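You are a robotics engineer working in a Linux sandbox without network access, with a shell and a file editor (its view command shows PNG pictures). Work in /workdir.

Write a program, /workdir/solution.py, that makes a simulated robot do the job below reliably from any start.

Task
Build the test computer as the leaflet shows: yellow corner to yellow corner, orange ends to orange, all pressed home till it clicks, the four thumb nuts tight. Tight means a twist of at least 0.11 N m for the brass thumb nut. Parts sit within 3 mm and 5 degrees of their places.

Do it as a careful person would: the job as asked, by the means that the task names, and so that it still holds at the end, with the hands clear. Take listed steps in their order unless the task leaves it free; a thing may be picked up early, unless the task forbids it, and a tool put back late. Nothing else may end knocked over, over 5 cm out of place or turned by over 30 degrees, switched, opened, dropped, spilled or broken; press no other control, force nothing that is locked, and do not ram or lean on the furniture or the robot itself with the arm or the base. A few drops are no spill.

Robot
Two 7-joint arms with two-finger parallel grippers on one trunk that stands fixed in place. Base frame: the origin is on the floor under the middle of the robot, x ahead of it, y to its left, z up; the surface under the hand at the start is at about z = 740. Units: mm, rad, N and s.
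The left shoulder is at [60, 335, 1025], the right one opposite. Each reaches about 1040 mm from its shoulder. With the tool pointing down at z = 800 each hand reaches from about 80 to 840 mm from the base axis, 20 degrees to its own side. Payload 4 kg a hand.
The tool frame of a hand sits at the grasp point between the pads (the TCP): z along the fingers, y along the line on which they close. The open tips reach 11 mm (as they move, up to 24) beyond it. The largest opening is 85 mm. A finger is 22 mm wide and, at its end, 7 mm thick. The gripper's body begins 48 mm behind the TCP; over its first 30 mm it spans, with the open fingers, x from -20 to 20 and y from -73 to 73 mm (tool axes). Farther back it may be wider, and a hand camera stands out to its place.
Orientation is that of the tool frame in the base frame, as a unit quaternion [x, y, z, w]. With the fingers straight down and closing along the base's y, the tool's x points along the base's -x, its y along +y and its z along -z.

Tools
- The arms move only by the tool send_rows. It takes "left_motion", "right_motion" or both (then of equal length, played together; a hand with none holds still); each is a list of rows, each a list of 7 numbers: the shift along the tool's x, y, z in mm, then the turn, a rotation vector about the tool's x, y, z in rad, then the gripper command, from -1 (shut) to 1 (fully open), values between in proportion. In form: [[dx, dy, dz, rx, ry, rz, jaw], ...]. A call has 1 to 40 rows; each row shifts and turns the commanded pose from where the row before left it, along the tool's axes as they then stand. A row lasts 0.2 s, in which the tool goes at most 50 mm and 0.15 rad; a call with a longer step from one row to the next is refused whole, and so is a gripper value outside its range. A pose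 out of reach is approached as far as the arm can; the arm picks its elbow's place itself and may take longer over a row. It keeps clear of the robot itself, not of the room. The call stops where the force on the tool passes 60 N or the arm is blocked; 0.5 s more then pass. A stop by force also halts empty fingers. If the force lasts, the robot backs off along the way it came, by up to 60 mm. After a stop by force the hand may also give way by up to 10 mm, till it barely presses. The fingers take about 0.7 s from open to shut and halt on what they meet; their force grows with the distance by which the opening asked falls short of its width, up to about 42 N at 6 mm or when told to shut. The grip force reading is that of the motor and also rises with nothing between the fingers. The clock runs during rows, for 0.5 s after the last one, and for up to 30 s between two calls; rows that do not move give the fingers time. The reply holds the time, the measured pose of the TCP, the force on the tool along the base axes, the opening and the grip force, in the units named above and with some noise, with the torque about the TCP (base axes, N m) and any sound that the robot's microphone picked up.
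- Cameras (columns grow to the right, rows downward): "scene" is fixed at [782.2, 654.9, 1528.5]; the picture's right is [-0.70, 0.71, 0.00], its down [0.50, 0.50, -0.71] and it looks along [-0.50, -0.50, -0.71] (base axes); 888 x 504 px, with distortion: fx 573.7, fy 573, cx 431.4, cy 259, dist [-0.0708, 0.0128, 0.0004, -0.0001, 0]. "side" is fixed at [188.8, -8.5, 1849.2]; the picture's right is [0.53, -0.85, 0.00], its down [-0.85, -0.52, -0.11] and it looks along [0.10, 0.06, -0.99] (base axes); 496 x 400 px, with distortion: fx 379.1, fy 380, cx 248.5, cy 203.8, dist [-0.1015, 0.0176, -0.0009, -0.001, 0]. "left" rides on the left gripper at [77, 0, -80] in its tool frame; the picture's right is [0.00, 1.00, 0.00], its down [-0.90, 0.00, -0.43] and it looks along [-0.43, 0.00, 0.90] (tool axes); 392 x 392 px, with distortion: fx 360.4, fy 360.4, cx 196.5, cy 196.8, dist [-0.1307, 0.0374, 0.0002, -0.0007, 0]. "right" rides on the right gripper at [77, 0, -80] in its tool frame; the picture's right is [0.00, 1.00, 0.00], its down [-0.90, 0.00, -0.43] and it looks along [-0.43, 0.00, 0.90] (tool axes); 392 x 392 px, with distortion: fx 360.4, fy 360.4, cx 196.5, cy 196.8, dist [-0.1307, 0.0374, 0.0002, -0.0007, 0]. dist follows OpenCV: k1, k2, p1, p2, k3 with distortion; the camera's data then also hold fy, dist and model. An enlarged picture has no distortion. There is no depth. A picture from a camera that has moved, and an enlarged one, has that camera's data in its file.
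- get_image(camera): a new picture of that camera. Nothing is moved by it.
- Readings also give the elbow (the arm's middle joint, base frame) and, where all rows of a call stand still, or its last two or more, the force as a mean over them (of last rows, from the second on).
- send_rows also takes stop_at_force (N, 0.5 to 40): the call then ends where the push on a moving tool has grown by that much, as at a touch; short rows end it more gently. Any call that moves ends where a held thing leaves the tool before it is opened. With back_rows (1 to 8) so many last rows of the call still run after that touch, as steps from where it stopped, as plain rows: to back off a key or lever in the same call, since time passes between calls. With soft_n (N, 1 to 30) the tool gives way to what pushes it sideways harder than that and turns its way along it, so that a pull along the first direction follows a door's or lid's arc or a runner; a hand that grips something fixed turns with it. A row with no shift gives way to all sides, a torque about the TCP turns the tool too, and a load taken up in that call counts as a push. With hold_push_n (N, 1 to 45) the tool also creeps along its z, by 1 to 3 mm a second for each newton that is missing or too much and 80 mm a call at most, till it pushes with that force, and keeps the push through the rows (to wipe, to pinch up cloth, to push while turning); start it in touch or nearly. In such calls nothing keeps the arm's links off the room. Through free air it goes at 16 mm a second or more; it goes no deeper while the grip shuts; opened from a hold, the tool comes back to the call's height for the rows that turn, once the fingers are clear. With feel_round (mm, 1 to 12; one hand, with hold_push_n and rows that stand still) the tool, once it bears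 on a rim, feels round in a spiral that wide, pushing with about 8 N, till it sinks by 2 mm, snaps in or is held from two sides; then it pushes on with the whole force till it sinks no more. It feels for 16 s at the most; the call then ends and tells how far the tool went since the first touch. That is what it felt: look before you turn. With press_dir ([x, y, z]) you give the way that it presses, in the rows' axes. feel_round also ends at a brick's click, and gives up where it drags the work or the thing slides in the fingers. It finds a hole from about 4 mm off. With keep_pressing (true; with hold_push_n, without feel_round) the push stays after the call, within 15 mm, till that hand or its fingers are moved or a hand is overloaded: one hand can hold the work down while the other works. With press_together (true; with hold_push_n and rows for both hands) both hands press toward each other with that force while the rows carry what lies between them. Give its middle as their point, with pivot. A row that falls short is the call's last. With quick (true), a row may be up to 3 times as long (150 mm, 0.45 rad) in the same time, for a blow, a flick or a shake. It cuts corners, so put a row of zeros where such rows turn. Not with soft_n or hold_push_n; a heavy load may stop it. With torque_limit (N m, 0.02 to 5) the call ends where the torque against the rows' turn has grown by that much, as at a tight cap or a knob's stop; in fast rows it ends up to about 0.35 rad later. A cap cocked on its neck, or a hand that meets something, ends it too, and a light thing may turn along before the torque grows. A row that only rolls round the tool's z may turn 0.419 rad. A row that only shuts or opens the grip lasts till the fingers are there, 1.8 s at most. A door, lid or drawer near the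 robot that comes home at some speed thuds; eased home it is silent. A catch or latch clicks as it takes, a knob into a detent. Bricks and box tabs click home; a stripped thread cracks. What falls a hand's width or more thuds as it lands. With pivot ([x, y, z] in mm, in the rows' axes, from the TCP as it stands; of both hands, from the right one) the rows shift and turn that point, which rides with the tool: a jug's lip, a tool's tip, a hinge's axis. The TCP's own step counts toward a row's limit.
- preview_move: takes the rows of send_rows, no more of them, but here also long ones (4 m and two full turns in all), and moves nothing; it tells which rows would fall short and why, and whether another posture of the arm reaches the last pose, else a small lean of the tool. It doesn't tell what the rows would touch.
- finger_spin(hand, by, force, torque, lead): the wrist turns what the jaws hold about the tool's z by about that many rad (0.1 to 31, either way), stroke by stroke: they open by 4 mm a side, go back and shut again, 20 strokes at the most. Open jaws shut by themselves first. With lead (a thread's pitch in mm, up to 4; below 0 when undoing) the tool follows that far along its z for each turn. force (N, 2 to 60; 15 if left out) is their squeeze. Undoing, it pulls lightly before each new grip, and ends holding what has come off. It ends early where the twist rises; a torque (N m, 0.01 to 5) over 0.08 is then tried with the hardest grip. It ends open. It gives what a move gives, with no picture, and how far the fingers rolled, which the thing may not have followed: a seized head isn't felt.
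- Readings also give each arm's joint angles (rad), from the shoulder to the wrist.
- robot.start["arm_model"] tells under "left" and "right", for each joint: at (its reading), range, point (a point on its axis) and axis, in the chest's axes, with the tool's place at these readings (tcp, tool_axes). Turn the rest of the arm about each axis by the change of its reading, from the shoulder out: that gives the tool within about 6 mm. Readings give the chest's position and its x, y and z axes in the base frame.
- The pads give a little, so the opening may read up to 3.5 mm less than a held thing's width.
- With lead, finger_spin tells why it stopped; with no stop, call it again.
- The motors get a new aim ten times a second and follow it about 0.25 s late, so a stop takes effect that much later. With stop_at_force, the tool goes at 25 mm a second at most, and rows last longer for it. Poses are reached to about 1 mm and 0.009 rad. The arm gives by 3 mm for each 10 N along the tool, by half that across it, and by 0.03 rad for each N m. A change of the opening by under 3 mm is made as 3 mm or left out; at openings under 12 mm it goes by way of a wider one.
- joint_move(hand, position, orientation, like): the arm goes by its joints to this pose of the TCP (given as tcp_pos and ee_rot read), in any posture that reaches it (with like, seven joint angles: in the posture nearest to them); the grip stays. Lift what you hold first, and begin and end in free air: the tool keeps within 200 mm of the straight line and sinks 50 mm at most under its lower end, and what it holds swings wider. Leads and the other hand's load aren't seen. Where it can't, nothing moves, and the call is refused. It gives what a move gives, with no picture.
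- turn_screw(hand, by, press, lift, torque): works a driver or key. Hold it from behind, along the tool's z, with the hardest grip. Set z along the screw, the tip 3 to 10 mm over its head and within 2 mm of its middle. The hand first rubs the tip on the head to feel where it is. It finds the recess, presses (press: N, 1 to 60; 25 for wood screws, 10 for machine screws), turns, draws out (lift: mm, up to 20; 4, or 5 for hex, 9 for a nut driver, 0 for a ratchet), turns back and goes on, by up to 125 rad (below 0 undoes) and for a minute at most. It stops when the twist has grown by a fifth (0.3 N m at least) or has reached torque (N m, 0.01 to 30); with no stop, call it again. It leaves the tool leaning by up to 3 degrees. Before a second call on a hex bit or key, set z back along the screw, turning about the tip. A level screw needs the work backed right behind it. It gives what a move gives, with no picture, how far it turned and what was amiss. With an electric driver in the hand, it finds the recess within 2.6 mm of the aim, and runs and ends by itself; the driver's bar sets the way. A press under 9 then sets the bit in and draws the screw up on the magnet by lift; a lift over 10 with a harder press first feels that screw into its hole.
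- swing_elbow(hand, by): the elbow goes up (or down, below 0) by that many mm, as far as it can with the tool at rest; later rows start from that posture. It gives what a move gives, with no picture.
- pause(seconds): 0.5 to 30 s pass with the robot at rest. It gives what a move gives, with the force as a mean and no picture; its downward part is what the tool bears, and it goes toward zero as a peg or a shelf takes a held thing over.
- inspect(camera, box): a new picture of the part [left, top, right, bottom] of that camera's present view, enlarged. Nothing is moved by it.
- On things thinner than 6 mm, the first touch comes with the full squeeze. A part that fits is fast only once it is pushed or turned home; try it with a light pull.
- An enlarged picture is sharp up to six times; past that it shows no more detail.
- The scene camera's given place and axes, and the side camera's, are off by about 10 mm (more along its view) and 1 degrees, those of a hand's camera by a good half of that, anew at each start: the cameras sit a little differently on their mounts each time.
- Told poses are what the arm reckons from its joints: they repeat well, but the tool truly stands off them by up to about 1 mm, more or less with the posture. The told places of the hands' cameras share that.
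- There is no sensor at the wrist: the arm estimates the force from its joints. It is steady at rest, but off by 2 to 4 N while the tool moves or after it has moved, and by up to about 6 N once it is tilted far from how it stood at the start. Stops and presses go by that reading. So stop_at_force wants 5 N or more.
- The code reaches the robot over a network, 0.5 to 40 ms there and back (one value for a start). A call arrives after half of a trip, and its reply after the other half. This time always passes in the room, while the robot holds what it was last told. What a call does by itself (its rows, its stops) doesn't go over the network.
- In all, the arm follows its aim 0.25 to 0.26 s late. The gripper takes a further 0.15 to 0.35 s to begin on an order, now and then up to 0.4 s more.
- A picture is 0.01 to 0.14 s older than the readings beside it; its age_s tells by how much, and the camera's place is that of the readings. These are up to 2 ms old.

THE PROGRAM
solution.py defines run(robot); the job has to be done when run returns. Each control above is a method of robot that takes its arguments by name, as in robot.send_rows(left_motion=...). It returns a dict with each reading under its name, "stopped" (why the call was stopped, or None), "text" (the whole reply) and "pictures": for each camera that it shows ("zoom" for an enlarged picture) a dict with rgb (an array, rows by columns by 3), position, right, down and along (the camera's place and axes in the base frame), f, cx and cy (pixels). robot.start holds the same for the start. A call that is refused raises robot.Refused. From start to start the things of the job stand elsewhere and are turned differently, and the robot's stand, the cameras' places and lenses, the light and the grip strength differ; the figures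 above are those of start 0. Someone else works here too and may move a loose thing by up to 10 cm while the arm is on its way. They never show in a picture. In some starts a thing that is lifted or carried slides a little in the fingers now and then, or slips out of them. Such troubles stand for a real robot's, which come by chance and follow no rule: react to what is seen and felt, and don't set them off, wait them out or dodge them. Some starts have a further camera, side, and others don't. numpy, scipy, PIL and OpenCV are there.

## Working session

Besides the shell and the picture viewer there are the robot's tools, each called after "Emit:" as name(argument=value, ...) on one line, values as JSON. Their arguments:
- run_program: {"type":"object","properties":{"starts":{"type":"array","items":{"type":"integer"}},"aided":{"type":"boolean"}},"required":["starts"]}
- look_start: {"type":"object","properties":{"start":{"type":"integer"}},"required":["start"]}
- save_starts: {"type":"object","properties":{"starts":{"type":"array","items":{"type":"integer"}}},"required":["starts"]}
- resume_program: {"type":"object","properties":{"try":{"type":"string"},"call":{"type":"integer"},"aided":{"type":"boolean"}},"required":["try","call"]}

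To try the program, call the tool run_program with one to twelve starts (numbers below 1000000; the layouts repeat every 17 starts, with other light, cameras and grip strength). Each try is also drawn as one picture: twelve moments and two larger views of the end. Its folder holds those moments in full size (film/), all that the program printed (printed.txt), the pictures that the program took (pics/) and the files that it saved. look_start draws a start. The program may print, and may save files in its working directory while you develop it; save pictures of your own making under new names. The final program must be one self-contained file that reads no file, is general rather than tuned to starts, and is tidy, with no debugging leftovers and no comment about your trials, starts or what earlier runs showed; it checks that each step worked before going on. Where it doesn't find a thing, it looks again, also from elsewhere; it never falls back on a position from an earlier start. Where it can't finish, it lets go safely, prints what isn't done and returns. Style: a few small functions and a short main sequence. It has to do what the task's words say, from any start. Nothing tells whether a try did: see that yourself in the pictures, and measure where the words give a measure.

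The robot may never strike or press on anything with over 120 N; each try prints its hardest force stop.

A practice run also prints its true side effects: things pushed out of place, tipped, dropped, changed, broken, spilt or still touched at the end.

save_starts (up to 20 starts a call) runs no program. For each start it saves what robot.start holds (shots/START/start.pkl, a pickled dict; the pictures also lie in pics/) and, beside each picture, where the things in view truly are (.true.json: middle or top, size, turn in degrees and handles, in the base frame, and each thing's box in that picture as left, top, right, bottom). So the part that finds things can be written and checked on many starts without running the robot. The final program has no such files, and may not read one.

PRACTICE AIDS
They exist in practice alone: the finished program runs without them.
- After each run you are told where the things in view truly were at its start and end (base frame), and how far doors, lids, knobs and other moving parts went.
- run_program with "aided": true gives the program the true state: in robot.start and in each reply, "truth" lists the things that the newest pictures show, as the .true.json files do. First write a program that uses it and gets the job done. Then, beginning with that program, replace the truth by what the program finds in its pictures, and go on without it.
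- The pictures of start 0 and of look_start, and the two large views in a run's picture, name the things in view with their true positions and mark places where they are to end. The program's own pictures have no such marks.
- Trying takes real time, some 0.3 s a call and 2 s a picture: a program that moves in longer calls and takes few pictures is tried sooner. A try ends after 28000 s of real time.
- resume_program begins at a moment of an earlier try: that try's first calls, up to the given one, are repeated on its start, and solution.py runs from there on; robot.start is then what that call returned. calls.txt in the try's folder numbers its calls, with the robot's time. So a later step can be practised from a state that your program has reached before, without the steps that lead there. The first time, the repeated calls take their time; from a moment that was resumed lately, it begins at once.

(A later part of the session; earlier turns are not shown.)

```bash
cd /workdir; cat w/src/e_bench.py w/src/f_find.py
```

```text
# ---------------------------------------------------------------- the bench and the ways across it

BRUSH = 1.2  # by how much a fingertip may brush the mat or the table


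class Bench:
    """What is known so far: the frame of the seated board, the parts and the hands."""

    def __init__(self, robot):
        self.link = Link(robot)
        self.hands = [Hand(self.link, side) for side in ("left", "right")]
        self.parts, self.frame = kit_parts(), None
        self.leaflet = LEAFLET_STRIP, shift(200, 0, TABLE) @ turn("y", -66)
        self.board, self.active = self.parts[0], None

    def other(self, hand):
        return self.hands[hand is self.hands[0]]

    def things(self, *without):
        """Solids with their poses: the furnishings and the parts that lie or sit somewhere."""
        known = [(TRUNK, SAME)] + [(p.solid, p.pose) for p in self.parts if p.pose is not None and p not in without]
        if self.frame is None:
            return known + [(UNSEEN, SAME)]
        fixed = (PLATE, SAME), (HOLDERS, SAME), (FLOORING, shift(z=-BRUSH)), (FURNITURE, SAME), self.leaflet
        return known + [(solid, self.frame @ T) for solid, T in fixed]

    def carried(self, *without):
        return [(solid, hand.tool() @ T) for hand in self.hands for solid, T in hand.load(hand.part not in without)]

    def obstacles(self, *without):
        return np.vstack([solid.at(T) for solid, T in self.things(*without)])

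    def goals(self, part):
        return [(self.board.pose if self.board.seated else self.frame) @ part.seat @ turn("z", degrees) for degrees in part.turns]

    def goal(self, part, near):
        return min(self.goals(part), key=lambda goal: apart(goal, near)[1])

    def screens(self, hand, point, radius, *without):
        """The pieces of known things that may hide a ball round the point from the hand's camera."""
        eye, near = (hand.tool() @ hand.mount)[:3, 3], []
        for solid, T in self.things(*without) + self.carried(*without):
            start, end = carry(inv(T), [eye, point])
            line = np.linspace(start, end, 12)[:, None]
            away = np.linalg.norm(np.maximum(np.abs(line - solid.pieces[:, :3]) - solid.pieces[:, 3:6], 0), axis=2)
            close = (away < np.linspace(10, radius + 10, 12)[:, None]).any(0)
            if close.any() and solid not in (FLOORING, FURNITURE, UNSEEN, WRIST, *without):
                near.append((Solid(solid.pieces[close]), T))
        return near

    def look(self, hand, point, radius, *without):
        return hand.look(point, radius, self.screens(hand, point, radius * 1.4, *without))


def clearance(T, obstacles, load):
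    return min(gaps(solid.at(T @ place), obstacles).min() - 6 * (solid is WRIST) for solid, place in load)


def room(hand, T, obstacles, load, q=None, own=3):
    """The least gap round the load and the arm with the tool at T; below zero if out of reach."""
    gap = clearance(T, obstacles, load)
    if gap > -1:
        q = hand.arm.solve(T) if q is None else q
        gap = -99 if q is None else min(gap, gaps(hand.arm.limbs(q), obstacles[own:]).min() - 10)
    return gap


def line(A, B, step=15):
    v = untwist(inv(A) @ B)
    return [A @ twist(v * s) for s in np.linspace(0, 1, int(max(np.linalg.norm(v[:3]), 150 * np.linalg.norm(v[3:])) / step) + 2)[1:]]


def route(bench, hand, T):
    """Tool poses that lead to T, up and over whatever is in between; None if there is no such way."""
    start, load, q, obstacles = hand.tool(), hand.load(), hand.read("joint angles"), bench.obstacles()
    other, ends = bench.other(hand).boxes(), ((start, q), (T, hand.arm.solve(T)))
    tight = [min(room(hand, P, obstacles, load, angles), 10) - 1 for P, angles in ends]
    parted = min(25, *(room(hand, P, other, load, angles, 0) - 1 for P, angles in ends))

    def free(P, angles, need=None):
        need = need or min(20, *(gap + max(apart(P, end)[0] - 15, 0) / 8 for gap, end in zip(tight, (start, T))))
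        return room(hand, P, obstacles, load, angles) > need and room(hand, P, other, load, angles, 0) > parted

    for level in min(start[2, 3], T[2, 3]) + np.arange(0, 360, 20):
        A, B = (hand.arm.raised(P, max(level - P[2, 3], 0)) for P in (start, T))
        qa, qb = q if level <= start[2, 3] else hand.arm.solve(A), hand.arm.solve(B)
        if qa is not None and qb is not None:
            across = hand.arm.sweep(A, qa, B, qb)
            plumb = [(P, qa, min(tight[0], 2.5)) for P in line(start, A)] + [(P, qb, min(tight[1], 2.5)) for P in line(B, T)]
            if all(free(*step) for step in across + plumb):
                return [A, *(P for P, _ in across), T]
    return None


def park(bench, hand):
    if apart(hand.tool(), hand.resting_place())[0] > 20:
        hand.cross(route(bench, hand, hand.resting_place()) or [])


def travel(bench, hand, T):
    """Bring the tool to T through free air, with the other arm out of the way unless it holds something."""
    if hand.arm.solve(T) is None:
        raise Trouble(f"out of the {hand.side} arm's reach")
    bench.active = hand
    if not bench.other(hand).part:
        park(bench, bench.other(hand))
    if room(hand, T, bench.other(hand).boxes(), hand.load(), own=0) < 2:
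        raise Trouble("the other arm is in the way")
    for _ in range(3):
        way = route(bench, hand, T)
        if way is None:
            raise Trouble(f"no free way for the {hand.side} arm")
        hand.cross(way)
        distance, angle = apart(hand.tool(), T)
        if distance < 3 and angle < 2:
            return
    raise Trouble(f"the {hand.side} arm did not arrive")


# ---------------------------------------------------------------- finding things

SEEN, RECOGNISED = 0.28, 0.36
STATIONS = [(x, y, MAT) for x in (-110, 130) for y in (-330, -110, 110, 330)]
Clue = collections.namedtuple("Clue", "area colour spot rise")


def fit_mount(hand):
    """How the camera sits on the gripper, from the look of the open fingers; with the score of that fit."""
    views = [hand.look(carry(hand.tool(), (4, side * 45, -6)), 26) for side in (-1, 1)]
    for view in views:
        view.pose = SAME
    found = [inv(MOUNT) @ PAD_AXES]
    for depth, reach, cell in ((24, 12, 0.8), (4, 2, 0.4)):
        found = search(OPEN_PADS, [shift(z=d) @ found[0] for d in np.linspace(-depth, depth, 25)], views, (reach, reach, 0), cell, 3)
    T, score = max((fit(OPEN_PADS, T, views, 1, (10, 10, 10, 2, 2, 2), 0.001, 16) for T in found), key=lambda found: found[1])
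    return PAD_AXES @ inv(T), score


def calibrate(hand):
    """Roll the hand till its fingers stand out from what is behind them, and learn the camera's place."""
    q, fits = hand.read("joint angles"), []
    hand.follow([], rest=3)
    for roll in np.sign(q[6]) * np.array([1.6, 0.6, -0.4, -1.4, -2.4]):
        fits.append(fit_mount(hand))
        if fits[-1][1] > 0.44:
            break
        hand.follow([hand.arm.forward(np.r_[q[:6], roll])[0]], rest=3)
    hand.mount, score = max(fits, key=lambda found: found[1])
    if score < SEEN:
        raise Trouble(f"the {hand.side} camera does not show its fingers")


def visit(bench, point, distance, bearings, slants, without):
    """Take a camera to a free viewpoint with the point in sight; gives that hand and the bearing it looks toward."""
    obstacles, options = bench.obstacles(), []
    for hand, (rank, degrees), bearing in itertools.product(bench.hands, enumerate(slants), bearings):
        T = viewpoint(point, distance, bearing, degrees)
        q = None if hand.part else hand.arm.solve(T)
        if q is not None:
            options.append((rank + np.abs(q - hand.read("joint angles")).max() + (hand is not bench.active), hand, bearing, T, q))
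    holders = [(solid, hand.tool() @ P) for hand in bench.hands if hand.part for solid, P in hand.load(False)]
    screens = [(solid, inv(P)) for solid, P in bench.things(*without) + holders if solid not in (UNSEEN, FLOORING, *without)]
    for _, hand, bearing, T, q in sorted(options, key=lambda option: option[0]):
        eye = (T @ hand.mount)[:3, 3]
        hidden = any(solid.hides(*carry(back, [[point + 12 * unit(eye - point)], [eye]]), 2)[0] for solid, back in screens)
        if not hidden and room(hand, T, obstacles, bare(0, 85), q) > 12:
            with contextlib.suppress(Trouble):
                travel(bench, hand, T)
                hand.opening = 85
                hand.follow([], rest=1 + 4 * (hand.read("width") < 80))
                return hand, bearing
    return None, None


def survey(bench, point, radius, count, *without, slants=(35, 45, 25, 12), bearings=ROUND):
    """Views of a ball round the point from up to count different sides."""
    views = []
    for _ in range(count):
        hand, bearing = visit(bench, point, min(230 + radius, 380), bearings, slants, without)
        if hand is None:
            break
        views.append(bench.look(hand, point, radius, *without))
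        bearings = [other for other in bearings if abs((other - bearing + 180) % 360 - 180) > 59]
    return views


def refit(bench, hand, solid, T, loose, reach=1.5, without=(), axes=SAME, focus=None):
    """Look at a solid that is within reach mm of T; gives its fitted pose and the score of the fit."""
    point, radius = focus or (carry(T, solid.middle), solid.radius + reach + 3)
    view = bench.look(hand, point, radius, *without)
    if axes is SAME and slant(view.pose) > 55:
        axes = view.pose
    if reach > 2:
        T = search(solid, [T], [view], (reach, reach, 0), max(reach / 8, 0.4), axes=axes)[0]
    return fit(solid, T, [view], min(reach, 2), loose, axes=axes)


def find_kit(bench):
    """Spot the mat with its holders in a whole picture, then measure the plate from close by."""
    tiles = [shift(x, y, 740 - TABLE) @ turn("z", a) for x in range(240, 720, 70) for y in range(-560, 500, 70) for a in range(-24, 25, 4)]
    for camera, first in sorted(bench.link.robot.start["pictures"].items(), key=lambda item: item[0] != "scene"):
        picture = bench.link.robot.inspect(camera=camera, box=[0, 0, *first["rgb"].shape[1::-1]])["pictures"]["zoom"]
        pose = shift(*picture["position"])
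        pose[:3, :3] = np.c_[picture["right"], picture["down"], picture["along"]]
        bench.frame = T = search(KIT, tiles, [View(picture, pose, cast(picture["rgb"]))], (40, 40, 0), 10)[0]
        views = survey(bench, carry(T, (10, -12, -14)), 200, 3, PLATE, HOLDERS)
        for solid, span, cell in ((KIT, 4, 6), (PLATE, 1, 2.5)) if views else ():
            poses = [T @ shift(4 * cell * x, 4 * cell * y, 2 * cell * z) @ turn("z", cell * k / 3)
                     for x in range(-span, span + 1) for y in range(-span, span + 1) for z in (-1, 0, 1) for k in range(-2, 3)]
            T = search(solid, poses, views, (2 * cell, 2 * cell, 0), cell)[0]
        bench.frame, score = fit(PLATE, T, views, 4, (20, 20, 20, 0.001, 0.001, 5), 0.5, 20)
        if score > 0.42:
            return
    raise Trouble("the test frame was not found")


def find_leaflet(bench):
    """Narrow the strip behind the mat, which the hands keep out of, down to where the leaflet stands."""
    views = [view for y in (-190, 190) for view in survey(bench, carry(bench.frame, (200, y, TABLE)), 200, 1, LEAFLET_STRIP)]
    guesses = [bench.frame @ shift(235, y, TABLE) @ turn("z", a) @ turn("y", -slope)
               for y in range(-150, 151, 30) for a in range(-10, 11, 2) for slope in range(40, 71, 5)]
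    if len(views) == 2:
        T, score = fit(LEAFLET, search(LEAFLET, guesses, views, (40, 16, 0), 4)[0], views, 6, (20, 20, 3, 1, 5, 5), 0.5, 20)
        if score > 0.45:
            bench.leaflet = LEAFLET_STAND, inv(bench.frame) @ T @ turn("y", -6)


def confirm(bench, part):
    """Look closely whether the part is where it is thought to be; if not, it counts as lost."""
    solid, score = part.solid, 0
    views = survey(bench, carry(part.pose, solid.middle), solid.radius + 12, 2, part)
    if views:
        guesses = [search(solid, [part.pose @ turn("z", degrees + off) for off in (-3, 0, 3)], views, (5, 5, 0), solid.radius / 50 + 0.3)[0]
                   for degrees in range(0, 360 // len(part.turns), 90)]
        T, score = max((fit(solid, guess, views, 1.5, (5, 5, 0.2, 3, 3, 5), 0.6) for guess in guesses),
                       key=lambda found: found[1] * colouring(solid, found[0], views))
    if score > RECOGNISED:
        part.pose = T
    else:
        part.lose()


def clues(bench, view, own, parts):
    """Patches of the parts' colours that no known thing accounts for, the largest first."""
    open_ground = (FLOORING, HOLDERS, BOARD, PLATE) if bench.board.seated else (FLOORING, HOLDERS)
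    view.screens = [(solid, T) for solid, T in bench.things() + own if solid not in (WRIST, *open_ground)]
    floor, eye, found = bench.frame[2, 3] + TABLE + 5, view.pose[:3, 3], []
    scale = view.f * np.cos(np.radians(slant(view.pose))) / (eye[2] - floor)
    for colour in {colour for part in parts for colour in part.solid.painted} - {"pale"}:
        mask = (view.mask(colour) & (view.mask("grey") | (colour != "black"))).astype(np.uint8)
        spots = view.on_level(np.c_[columns, rows], floor)
        mask[rows, columns] = view.shows(spots, 4) & (carry(inv(bench.frame), spots)[:, 0] > TABLE_EDGE + 1)
        mask = cv2.morphologyEx(mask, cv2.MORPH_OPEN, np.ones((int(2.5 * scale) + 1,) * 2, np.uint8))
        _, _, stats, centres = cv2.connectedComponentsWithStats(mask)
        for area, centre in zip(stats[1:, 4] / scale ** 2, centres[1:]):
            spot = view.on_level(centre, bench.frame[2, 3] + 4)
            if not (bench.board.seated and np.all(np.abs(carry(inv(bench.frame), spot)[:2]) < (95, 105))):
                spot = view.on_level(centre, floor)
            found.append(Clue(area, colour, spot, (eye - spot) / (eye - spot)[2]))
    return sorted(found, key=lambda clue: -clue.area)


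def suspects(parts, clue, least):
    """One missing part of each kind that could show as this clue, with at least that share of its colour in sight."""
    return list({part.solid: part for part in reversed(parts) if part.pose is None and clue.colour in part.solid.painted
                 and least < clue.area / np.sort(np.ptp(part.solid.paint(clue.colour), axis=0))[1:].prod() < 3}.values())


def examine(bench, parts, clue):
    radius = max(part.solid.radius for part in parts)
    views = survey(bench, clue.spot + clue.rise * radius / 2, 12 + 1.6 * radius, 3)
    if len(views) > 1:
        T, score, part = max(((*recognise(part, views, clue), part) for part in parts), key=lambda found: found[1])
        if score > (SEEN if part.large else RECOGNISED):
            part.pose = T


def locate(bench, parts):
    """Search the bench for the missing parts: first where they last were, and each round from other sides."""
    for least, slants, bearings in ((0.25, (8, 20, 32), ROUND), (0.15, (30, 20, 40), ROUND[:6]), (0.1, (30, 20, 40), ROUND[6:])):
        places, tried = [carry(bench.frame, station) for station in STATIONS], []
        hints = [np.r_[carry(part.last, part.solid.middle)[:2], places[0][2]] for part in parts if part.pose is None and part.last is not None]
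        place = None
        while (hints or places) and any(part.pose is None for part in parts):
            place = hints.pop() if hints else places.pop(np.argmin([np.linalg.norm(other - (other if place is None else place)) for other in places]))
            for view in survey(bench, place, 200, 1, BOARD, PLATE, HOLDERS, slants=slants, bearings=bearings):
                own = bench.carried()
                while fresh := [clue for clue in clues(bench, view, own, parts) if suspects(parts, clue, least)
                                and all(np.linalg.norm(clue.spot - other.spot) > 12 for other in tried)]:
                    tried.append(fresh[0])
                    examine(bench, suspects(parts, fresh[0], least), fresh[0])


def take_stock(bench):
    """Find all the parts, the tall ones first, so that the hands keep clear of them."""
    for part in bench.parts:
        part.pose = None if part.home is None else bench.frame @ part.home
    for large in (True, False):
        group = [part for part in bench.parts if part.large == large]
        for part in group:
            if part.pose is not None:
                confirm(bench, part)
        locate(bench, group)
```

```bash
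cd /workdir; cat w/src/g_plan.py w/src/h_skills.py w/src/z_main.py
```

```text
# ---------------------------------------------------------------- choosing grips

Move = collections.namedtuple("Move", "cost hand grip opening goal release")


def access(T, width, obstacles):
    """The opening with which a gripper can take or leave a thing of that width at T, and what the tightness costs."""
    if clearance(T, obstacles, bare(width, width)[:1]) < 0.5:
        return None
    hidden = min(gaps(SIGHT.at(T @ shift(z=-back) @ SIGHT_PLACE), obstacles)[0] for back in (5, 25)) < 0
    ways = []
    for opening in {min(width + 2 * play, 85) for play in (7, 4.5, 3, 2)}:
        gap = min(clearance(T @ shift(z=-back), obstacles, bare(width, opening)) for back in (0, 20, 45))
        if gap > 0.5:
            ways.append((3 * hidden + max(slant(T @ SIGHT_PLACE) - 45, 0) / 15 + 2 / gap + 12 / (opening - width), opening))
    return min(ways, default=None)


def reachable(hand, T, obstacles):
    """The joint angles at T, if the arm can also rise from there and back off."""
    q = hand.arm.solve(T)
    if q is not None and gaps(hand.arm.limbs(q), obstacles[3:]).min() > 12:
        if all(hand.arm.solve(P) is not None for P in (hand.arm.raised(T, 40), T @ shift(z=-50))):
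            return q
    return None


def steady_attitudes(solid):
    """Those of the solid's square attitudes in which it stays put on a flat top."""
    weights = solid.pieces[:, 3:6].prod(1)
    for R in (SAME, turn("x", 90), turn("x", -90), turn("y", 90), turn("y", -90)):
        corners = carry(R, solid.corners - weights @ solid.pieces[:, :3] / weights.sum())
        feet = corners[corners[:, 2] < corners[:, 2].min() + 1]
        if min(*-feet[:, :2].min(0), *feet[:, :2].max(0)) > -0.2 * feet[0, 2]:
            yield R


class Planner:
    """Ways to bring one part to its place: at once, after laying it down anew, or by passing it to the other hand."""

    def __init__(self, bench, part):
        self.bench, self.part, self.obstacles, self.known = bench, part, bench.obstacles(part), {}

    def reach(self, hand, pose, grip):
        """What it costs the hand to have that grip on the part in that pose, with the opening and the joint angles; or None."""
        T = pose @ grip.pose
        key = grip.width, *np.round(T, 2).ravel()
            way = access(T, grip.width, self.obstacles)
            self.known[key] = {one: (*way, q) for one in self.bench.hands if way and (q := reachable(one, T, self.obstacles)) is not None}
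        return self.known[key].get(hand)

    def moves(self, start, goals, grips, care=20):
        """Moves with one grip from start to one of the goals, the less leaning ones first."""
        options = [(grip.cost + (lean / 40) ** 2 + (slant(goal @ grip.pose) / care) ** 2, grip, goal)
                   for grip in grips if (lean := slant(start @ grip.pose)) < 66 for goal in goals if slant(goal @ grip.pose) < 81]
        for (cost, grip, goal), hand in itertools.product(sorted(options, key=lambda option: option[0]), self.bench.hands):
            take = self.reach(hand, start, grip)
            leave = take and self.reach(hand, goal, grip)
            if leave:
                swing = np.abs(np.diff([hand.read("joint angles"), take[2], leave[2]], axis=0)).max(1).sum()
                yield Move(cost + take[0] + leave[0] + swing / 6, hand, grip, take[1], goal, leave[1])

    def best(self, start, goals, grips=None, care=20):
        return min(itertools.islice(self.moves(start, goals, grips or self.part.grips, care), 24), key=lambda move: move.cost, default=None)

    def rests(self, like):
        """Poses on free parts of the mat, steady or in the attitude of the given pose."""
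        solid, frame = self.part.solid, self.bench.frame
        clutter = np.vstack([other.at(T) for other, T in self.bench.things(self.part) if other is not FLOORING])
        spots = Solid([rod(x, y, 1, (MAT, MAT + 30)) for x in range(-120, 140, 20) for y in range(-380, 380, 20)]).at(frame)
        free = gaps(spots, clutter)
        while free.max() > solid.radius + 12:
            spot = spots[free.argmax(), :3]
            free[np.linalg.norm(spots[:, :3] - spot, axis=1) < 90] = 0
            for R, yaw in itertools.product([shift(*-like[:3, 3]) @ like, *steady_attitudes(solid)], range(0, 360, 45)):
                T = turn("z", yaw) @ R @ shift(*-solid.middle)
                yield shift(*spot[:2], frame[2, 3] + MAT + 2 - carry(T, solid.corners)[:, 2].min()) @ T

    def detours(self):
        for rest in self.rests(self.part.pose):
            first = self.best(self.part.pose, [rest], care=40)
            second = first and self.best(rest, self.bench.goals(self.part))
            if second:
                yield first._replace(cost=first.cost + second.cost)

    def meeting(self, first, second):
        """A pose of the part in which both hands reach their grips, clear of each other; or None."""
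        moves = first, second
        hands = [np.vstack([solid.at(move.grip.pose @ shift(z=-back)) for solid, _ in bare(move.grip.width, min(move.grip.width + 14, 85)) for back in (0, 25, 50)])
                 for move in moves]
        if gaps(*hands).min() < 4:
            return None
        poses = shift(450, 0, 1000) @ attitudes(360)[::5] @ shift(*-self.part.solid.middle)
        strain = sum((((poses @ move.grip.pose @ shift(z=-310))[:, :3, 3] - move.hand.arm.shoulder - (330, 0, 150)) ** 2).sum(1) for move in moves)
        for pose in poses[np.argsort(strain)[:100]]:
            if all(self.reach(move.hand, pose, move.grip) for move in moves):
                limbs = [move.hand.arm.limbs(self.reach(move.hand, pose, move.grip)[2]) for move in moves]
                if gaps(*limbs).min() > 30:
                    return pose
        return None

    def handover(self):
        pose = self.part.pose
        takes = list(itertools.islice(self.moves(pose, [pose], self.part.grips, 90), 24))
        leaves = [move for goal in self.bench.goals(self.part) for move in itertools.islice(self.moves(goal, [goal], self.part.grips), 24)]
        for first, second in sorted(itertools.product(takes, leaves), key=lambda pair: pair[0].cost + pair[1].cost):
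            meeting = None if first.hand is second.hand else self.meeting(first, second)
            if meeting is not None:
                return [move._replace(**{which: min(move.grip.width + 14, 85)}) for move, which in ((first._replace(goal=meeting), "release"), (second, "opening"))]
        raise Trouble(f"no way was found to get hold of the {self.part.name}")

    def plan(self):
        """The moves to make next, and whether they end over the part's place."""
        direct = self.best(self.part.pose, self.bench.goals(self.part))
        if direct and direct.cost < 24:
            return [direct], True
        detour = min(itertools.islice(self.detours(), 8), key=lambda move: move.cost, default=None)
        if direct and not (detour and detour.cost < direct.cost + 6):
            return [direct], True
        return ([detour], False) if detour else (self.handover(), True)


# ---------------------------------------------------------------- taking hold and letting go

RESTING, FIXED, IN_HAND = (5, 5, 0.05, 1, 1, 5), (1, 1, 0.1, 0.1, 0.1, 0.2), (2, 0.5, 0.05, 1, 2, 0.5)


def approach(bench, hand, T, opening):
    hand.set_jaws(min(opening, hand.opening))
    travel(bench, hand, T)
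    hand.set_jaws(opening)


def withdraw(hand, opening):
    """Open the fingers and back off along them; a held part stays where it is."""
    part, tool, hand.part = hand.part, hand.tool(), None
    if part:
        part.pose = tool @ hand.held
    hand.set_jaws(opening)
    hand.follow([tool @ shift(z=-12)], stride=6, rest=0)
    hand.follow([tool @ shift(z=-50)], stride=20, rest=2)


def grasp(bench, part, move):
    """Close the hand on the part after a last look at it."""
    hand, grip = move.hand, move.grip
    approach(bench, hand, part.pose @ grip.pose @ shift(z=-50), move.opening)
    pose, score = refit(bench, hand, part.solid, part.pose, RESTING, 5, [part], hand.tool() if bench.other(hand).part else SAME)
    if score < SEEN:
        grip.cost += 1
        raise Trouble(f"the {part.name} is not where it was")
    T = pose @ grip.pose
    hand.settle(T @ shift(z=-22))
    blocked = hand.feel(T, 9, 3)
    if not blocked:
        hand.set_jaws(0)
    if blocked or not -4 < hand.read("width") - grip.width < 3:
        grip.cost += 4
        withdraw(hand, move.opening)
        raise Trouble(f"the fingers missed the {part.name}")
    hand.part, hand.move, hand.held = part, move, inv(grip.pose)
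    hand.held[[0, 2], 3] += (inv(hand.tool()) @ T)[[0, 2], 3]


def take(bench, part, move):
    grasp(bench, part, move)
    part.lose()
    hand, T = move.hand, move.hand.tool()
    if hand.feel(shift(z=part.travel + 4) @ T, 25, 3):
        withdraw(hand, move.opening)
        part.seated = apart(part.last, bench.goal(part, part.last))[0] < 2
        raise Trouble(f"the {part.name} is fast")
    hand.follow([shift(z=part.travel + 40) @ T], stride=24)


def hand_over(bench, first, second):
    giver, part = first.hand, first.hand.part
    travel(bench, giver, first.goal @ inv(giver.held))
    giver.follow([])
    check_hold(bench, giver, True)
    part.pose = giver.tool() @ giver.held
    try:
        grasp(bench, part, second)
        withdraw(giver, first.release)
    finally:
        part.pose = None


def set_down(bench, hand, pose, opening):
    part, T = hand.part, pose @ inv(hand.held)
    travel(bench, hand, shift(z=25) @ T)
    hand.feel(T, 7, 3)
    withdraw(hand, opening)
    part.lose()


def put_away(bench, hand):
    """Lay the held part back where it was taken, or else on a free part of the mat."""
    planner = Planner(bench, hand.part)
    for pose in itertools.chain([shift(z=1) @ hand.part.last], planner.rests(hand.part.last)):
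        way = planner.reach(hand, pose, hand.move.grip)
        if way and hand.part:
            with contextlib.suppress(Trouble):
                return set_down(bench, hand, pose, way[1])


def check_hold(bench, hand, doubt):
    """Measure how the part sits in the fingers; where that is in doubt, with the other camera as well."""
    part, tool = hand.part, hand.tool()
    solid, was = part.solid, tool @ hand.held
    T, score = refit(bench, hand, solid, was, IN_HAND, 2, [part], tool)
    distance, angle = apart(was @ shift(*solid.middle), T @ shift(*solid.middle))
    if doubt or score < SEEN or distance > 1.5 or angle > 3:
        point, radius, pinch = carry(was, solid.middle), solid.radius + 15, tool @ shift(z=tip_reach(hand.move.grip.width) - 5)
        views = [bench.look(hand, point, radius, part), *survey(bench, point, radius, 2, part, slants=(70, 55, 85, 40))]
        slips = [pinch @ turn("y", degrees) @ inv(pinch) @ was for degrees in range(-40, 41, 2)]
        guesses = [T, *search(solid, slips, views, (10, 1, 14), solid.radius / 50 + 0.4, 4, tool)]
        T, score = max((fit(solid, guess, views, 1.5, (5, 0.3, 5, 1, 10, 1), 0.3, axes=tool) for guess in guesses), key=lambda found: found[1])
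        if score < SEEN:
            raise Trouble(f"the {part.name} cannot be made out in the fingers")
    hand.held = inv(tool) @ T


# ---------------------------------------------------------------- fitting and pressing home

PUSH, NUT_REST = 30, 4.7


def aim(bench, hand, doubt):
    """Hover over the held part's place and find that place anew; gives the part's pose there."""
    part, goal = hand.part, bench.goal(hand.part, hand.move.goal)
    for rise, unsure in ((70, True), (0, False))[not doubt:]:
        travel(bench, hand, shift(z=part.travel + 18 + rise) @ goal @ inv(hand.held))
        hand.follow([])
        check_hold(bench, hand, unsure)
    if part.solid is NUT:
        T, score = refit(bench, hand, STUD, goal, (2, 2, 0.05, 0.1, 0.1, 0.1), 2.5, [bench.board, PLATE])
        return T if score > SEEN else goal
    if part is not bench.board:
        T, score = refit(bench, hand, BOARD, bench.board.pose, FIXED, 1.5, [bench.board], focus=(goal[:3, 3], 60))
        if score > SEEN:
            return T @ inv(bench.board.pose) @ goal
    return goal


def place(bench, hand, doubt):
    """Bring the held part into its place and let go of it; tells whether it clicked."""
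    part, clicks = hand.part, bench.link.clicks
    goal = aim(bench, hand, doubt)
    T, rest = goal @ inv(hand.held), NUT_REST * (part.solid is NUT)
    travel(bench, hand, shift(z=part.travel + 14) @ T)
    hand.settle(shift(z=part.travel + 2.5) @ T)
    hand.feel(shift(z=rest - 7) @ T, 7)
    if part.presses:
        hand.send([np.zeros(6)] * 2, hold_push_n=PUSH, feel_round=2.5, press_dir=list(-hand.tool()[2, :3]))
    clicked, height = bench.link.clicks > clicks, hand.tool()[2, 3] - T[2, 3] - rest
    if not clicked and abs(height) > (max(2.5, part.travel - 3) if part.presses else 2.2):
        hand.follow([shift(z=part.travel + 18) @ T], stride=8)
        raise Trouble(f"the {part.name} stays {height:.1f} mm off its seat")
    withdraw(hand, hand.move.release)
    part.pose = shift(z=rest) @ goal
    return clicked


def press(bench, part):
    """Press the part home with the fingertips, till it clicks."""
    planner, clicks = Planner(bench, part), bench.link.clicks
    poses = [(hand, part.pose @ grip.pose, grip.width) for hand in bench.hands for grip in part.presses]
    free = [(hand, T, width) for hand, T, width in poses if room(hand, T, planner.obstacles, bare(width, width)) > 1]
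    if not free:
        raise Trouble(f"no room to press the {part.name}")
    hand, T, width = min(free, key=lambda way: np.abs(way[0].arm.solve(way[1]) - way[0].read("joint angles")).max())
    approach(bench, hand, shift(z=part.travel + 20) @ T, width)
    for force in (PUSH, PUSH + 10):
        hand.settle(shift(z=part.travel + 2) @ T)
        hand.feel(shift(z=-force) @ T, force, (part.travel + force + 3) / 39)
        if bench.link.clicks > clicks:
            break
    hand.follow([shift(z=part.travel + 30) @ T], stride=12)
    if bench.link.clicks == clicks:
        raise Trouble(f"the {part.name} did not click")


def check_seat(bench, part):
    goal = part.pose
    confirm(bench, part)
    if part.pose is None or np.any(np.array(apart(part.pose, goal)) > (2, 3)):
        raise Trouble(f"the {part.name} is not in its place")


# ---------------------------------------------------------------- tightening

def free_swing(hand, pose, obstacles):
    """The longest run of upright grips that the hand can roll through clockwise round a nut."""
    poses = [pose @ turn("z", -a) @ shift(z=9.7 + tip_reach(16)) @ DOWN for a in range(0, 360, 8)]
    free = [room(hand, T, obstacles, bare(14, 24)) > 2 for T in poses]
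    runs = [[T for _, T in run] for ok, run in itertools.groupby(zip(free * 2, poses * 2), key=lambda pair: pair[0]) if ok]
    return max(runs, key=len, default=[])[:30]


def run_down(hand, stroke, total):
    """Roll a nut on in strokes, with a grip so light that it slips once the nut bears."""
    n, rows = int(stroke / 0.41) + 1, []
    for opening, sign in ((13.5, 1), (24, -1)):
        rows += [[0, 0, 0, 0, 0, sign * stroke / n * (i > 0), opening / 42.5 - 1] for i in range(n + 1)]
    strokes, batch = int(total / stroke) + 1, 40 // len(rows)
    for done in range(0, strokes, batch):
        if hand.link.act("send_rows", **{f"{hand.side}_motion": rows * min(batch, strokes - done)})["stopped"]:
            raise Trouble("the hand was stopped while it turned a nut")


def tighten(bench, nut):
    seat = shift(*nut.pose[:2, 3], bench.goals(nut)[0][2, 3])
    hand, swing = max(((hand, free_swing(hand, seat, bench.obstacles(nut))) for hand in bench.hands),
                      key=lambda way: len(way[1]) + 4 * (way[0] is bench.active))
    if len(swing) < 4:
        raise Trouble("no room to turn the nut")
    approach(bench, hand, shift(z=30) @ swing[0], 24)
    pose, score = refit(bench, hand, NUT, nut.pose, (2, 2, 0.05, 0.1, 0.1, 0.1), 3, [nut])
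    if score < SEEN:
        raise Trouble("the nut is not on its stud")
    start, stroke = shift(*(pose - seat)[:2, 3]) @ swing[0], np.radians(8 * (len(swing) - 1))
    for total in (44, 8, 8, 16):
        hand.settle(start)
        run_down(hand, stroke, total)
        hand.settle(start)
        tight = "twist" in str(bench.link.act("finger_spin", hand=hand.side, by=min(stroke, 1.2), force=20, torque=0.16, lead=0.7)["stopped"])
        if tight:
            break
    withdraw(hand, 25)
    if not tight:
        raise Trouble("the nut does not come tight")
    nut.pose = seat


# ---------------------------------------------------------------- the job

def holder(bench):
    return next((hand for hand in bench.hands if hand.part), None)


def fetch(bench, part):
    """Get the part into a hand, with a grip that suits its place."""
    for _ in range(4):
        locate(bench, [part])
        if part.pose is None:
            raise Trouble(f"the {part.name} was not found")
        moves, ready = Planner(bench, part).plan()
        take(bench, part, moves[0])
        if len(moves) > 1:
            hand_over(bench, *moves)
        if ready:
            return
        set_down(bench, moves[0].hand, moves[0].goal, moves[0].release)
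    raise Trouble(f"the {part.name} does not come to lie well")


def mount(bench, part, doubt):
    if not holder(bench):
        fetch(bench, part)
    clicked = place(bench, holder(bench), doubt)
    if part.solid is NUT:
        tighten(bench, part)
    elif not part.presses:
        check_seat(bench, part)
    elif not clicked:
        press(bench, part)
    part.seated = True


def build_in(bench, part):
    """Mount a part; after a mishap look again and start over, with a fresh grip every third time."""
    for attempt in range(1, 9):
        try:
            mount(bench, part, doubt=holder(bench) is not None)
        except Trouble as trouble:
            print(f"Attempt {attempt}: {trouble}.")
        if part.seated:
            return
        if holder(bench) and attempt % 3 == 0:
            holder(bench).move.grip.cost += 4
            put_away(bench, holder(bench))
        part.lose()
    raise Trouble(f"the {part.name} could not be mounted")


def run(robot):
    bench = Bench(robot)
    try:
        for hand in bench.hands:
            calibrate(hand)
        find_kit(bench)
        find_leaflet(bench)
        take_stock(bench)
        for part in bench.parts:
            build_in(bench, part)
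        print("The computer is built.")
    except Trouble as trouble:
        print(f"Stopped: {trouble}. Not mounted: {', '.join(part.name for part in bench.parts if not part.seated)}.")
        if holder(bench):
            put_away(bench, holder(bench))
    for hand in bench.hands:
        with contextlib.suppress(Trouble):
            park(bench, hand)
```

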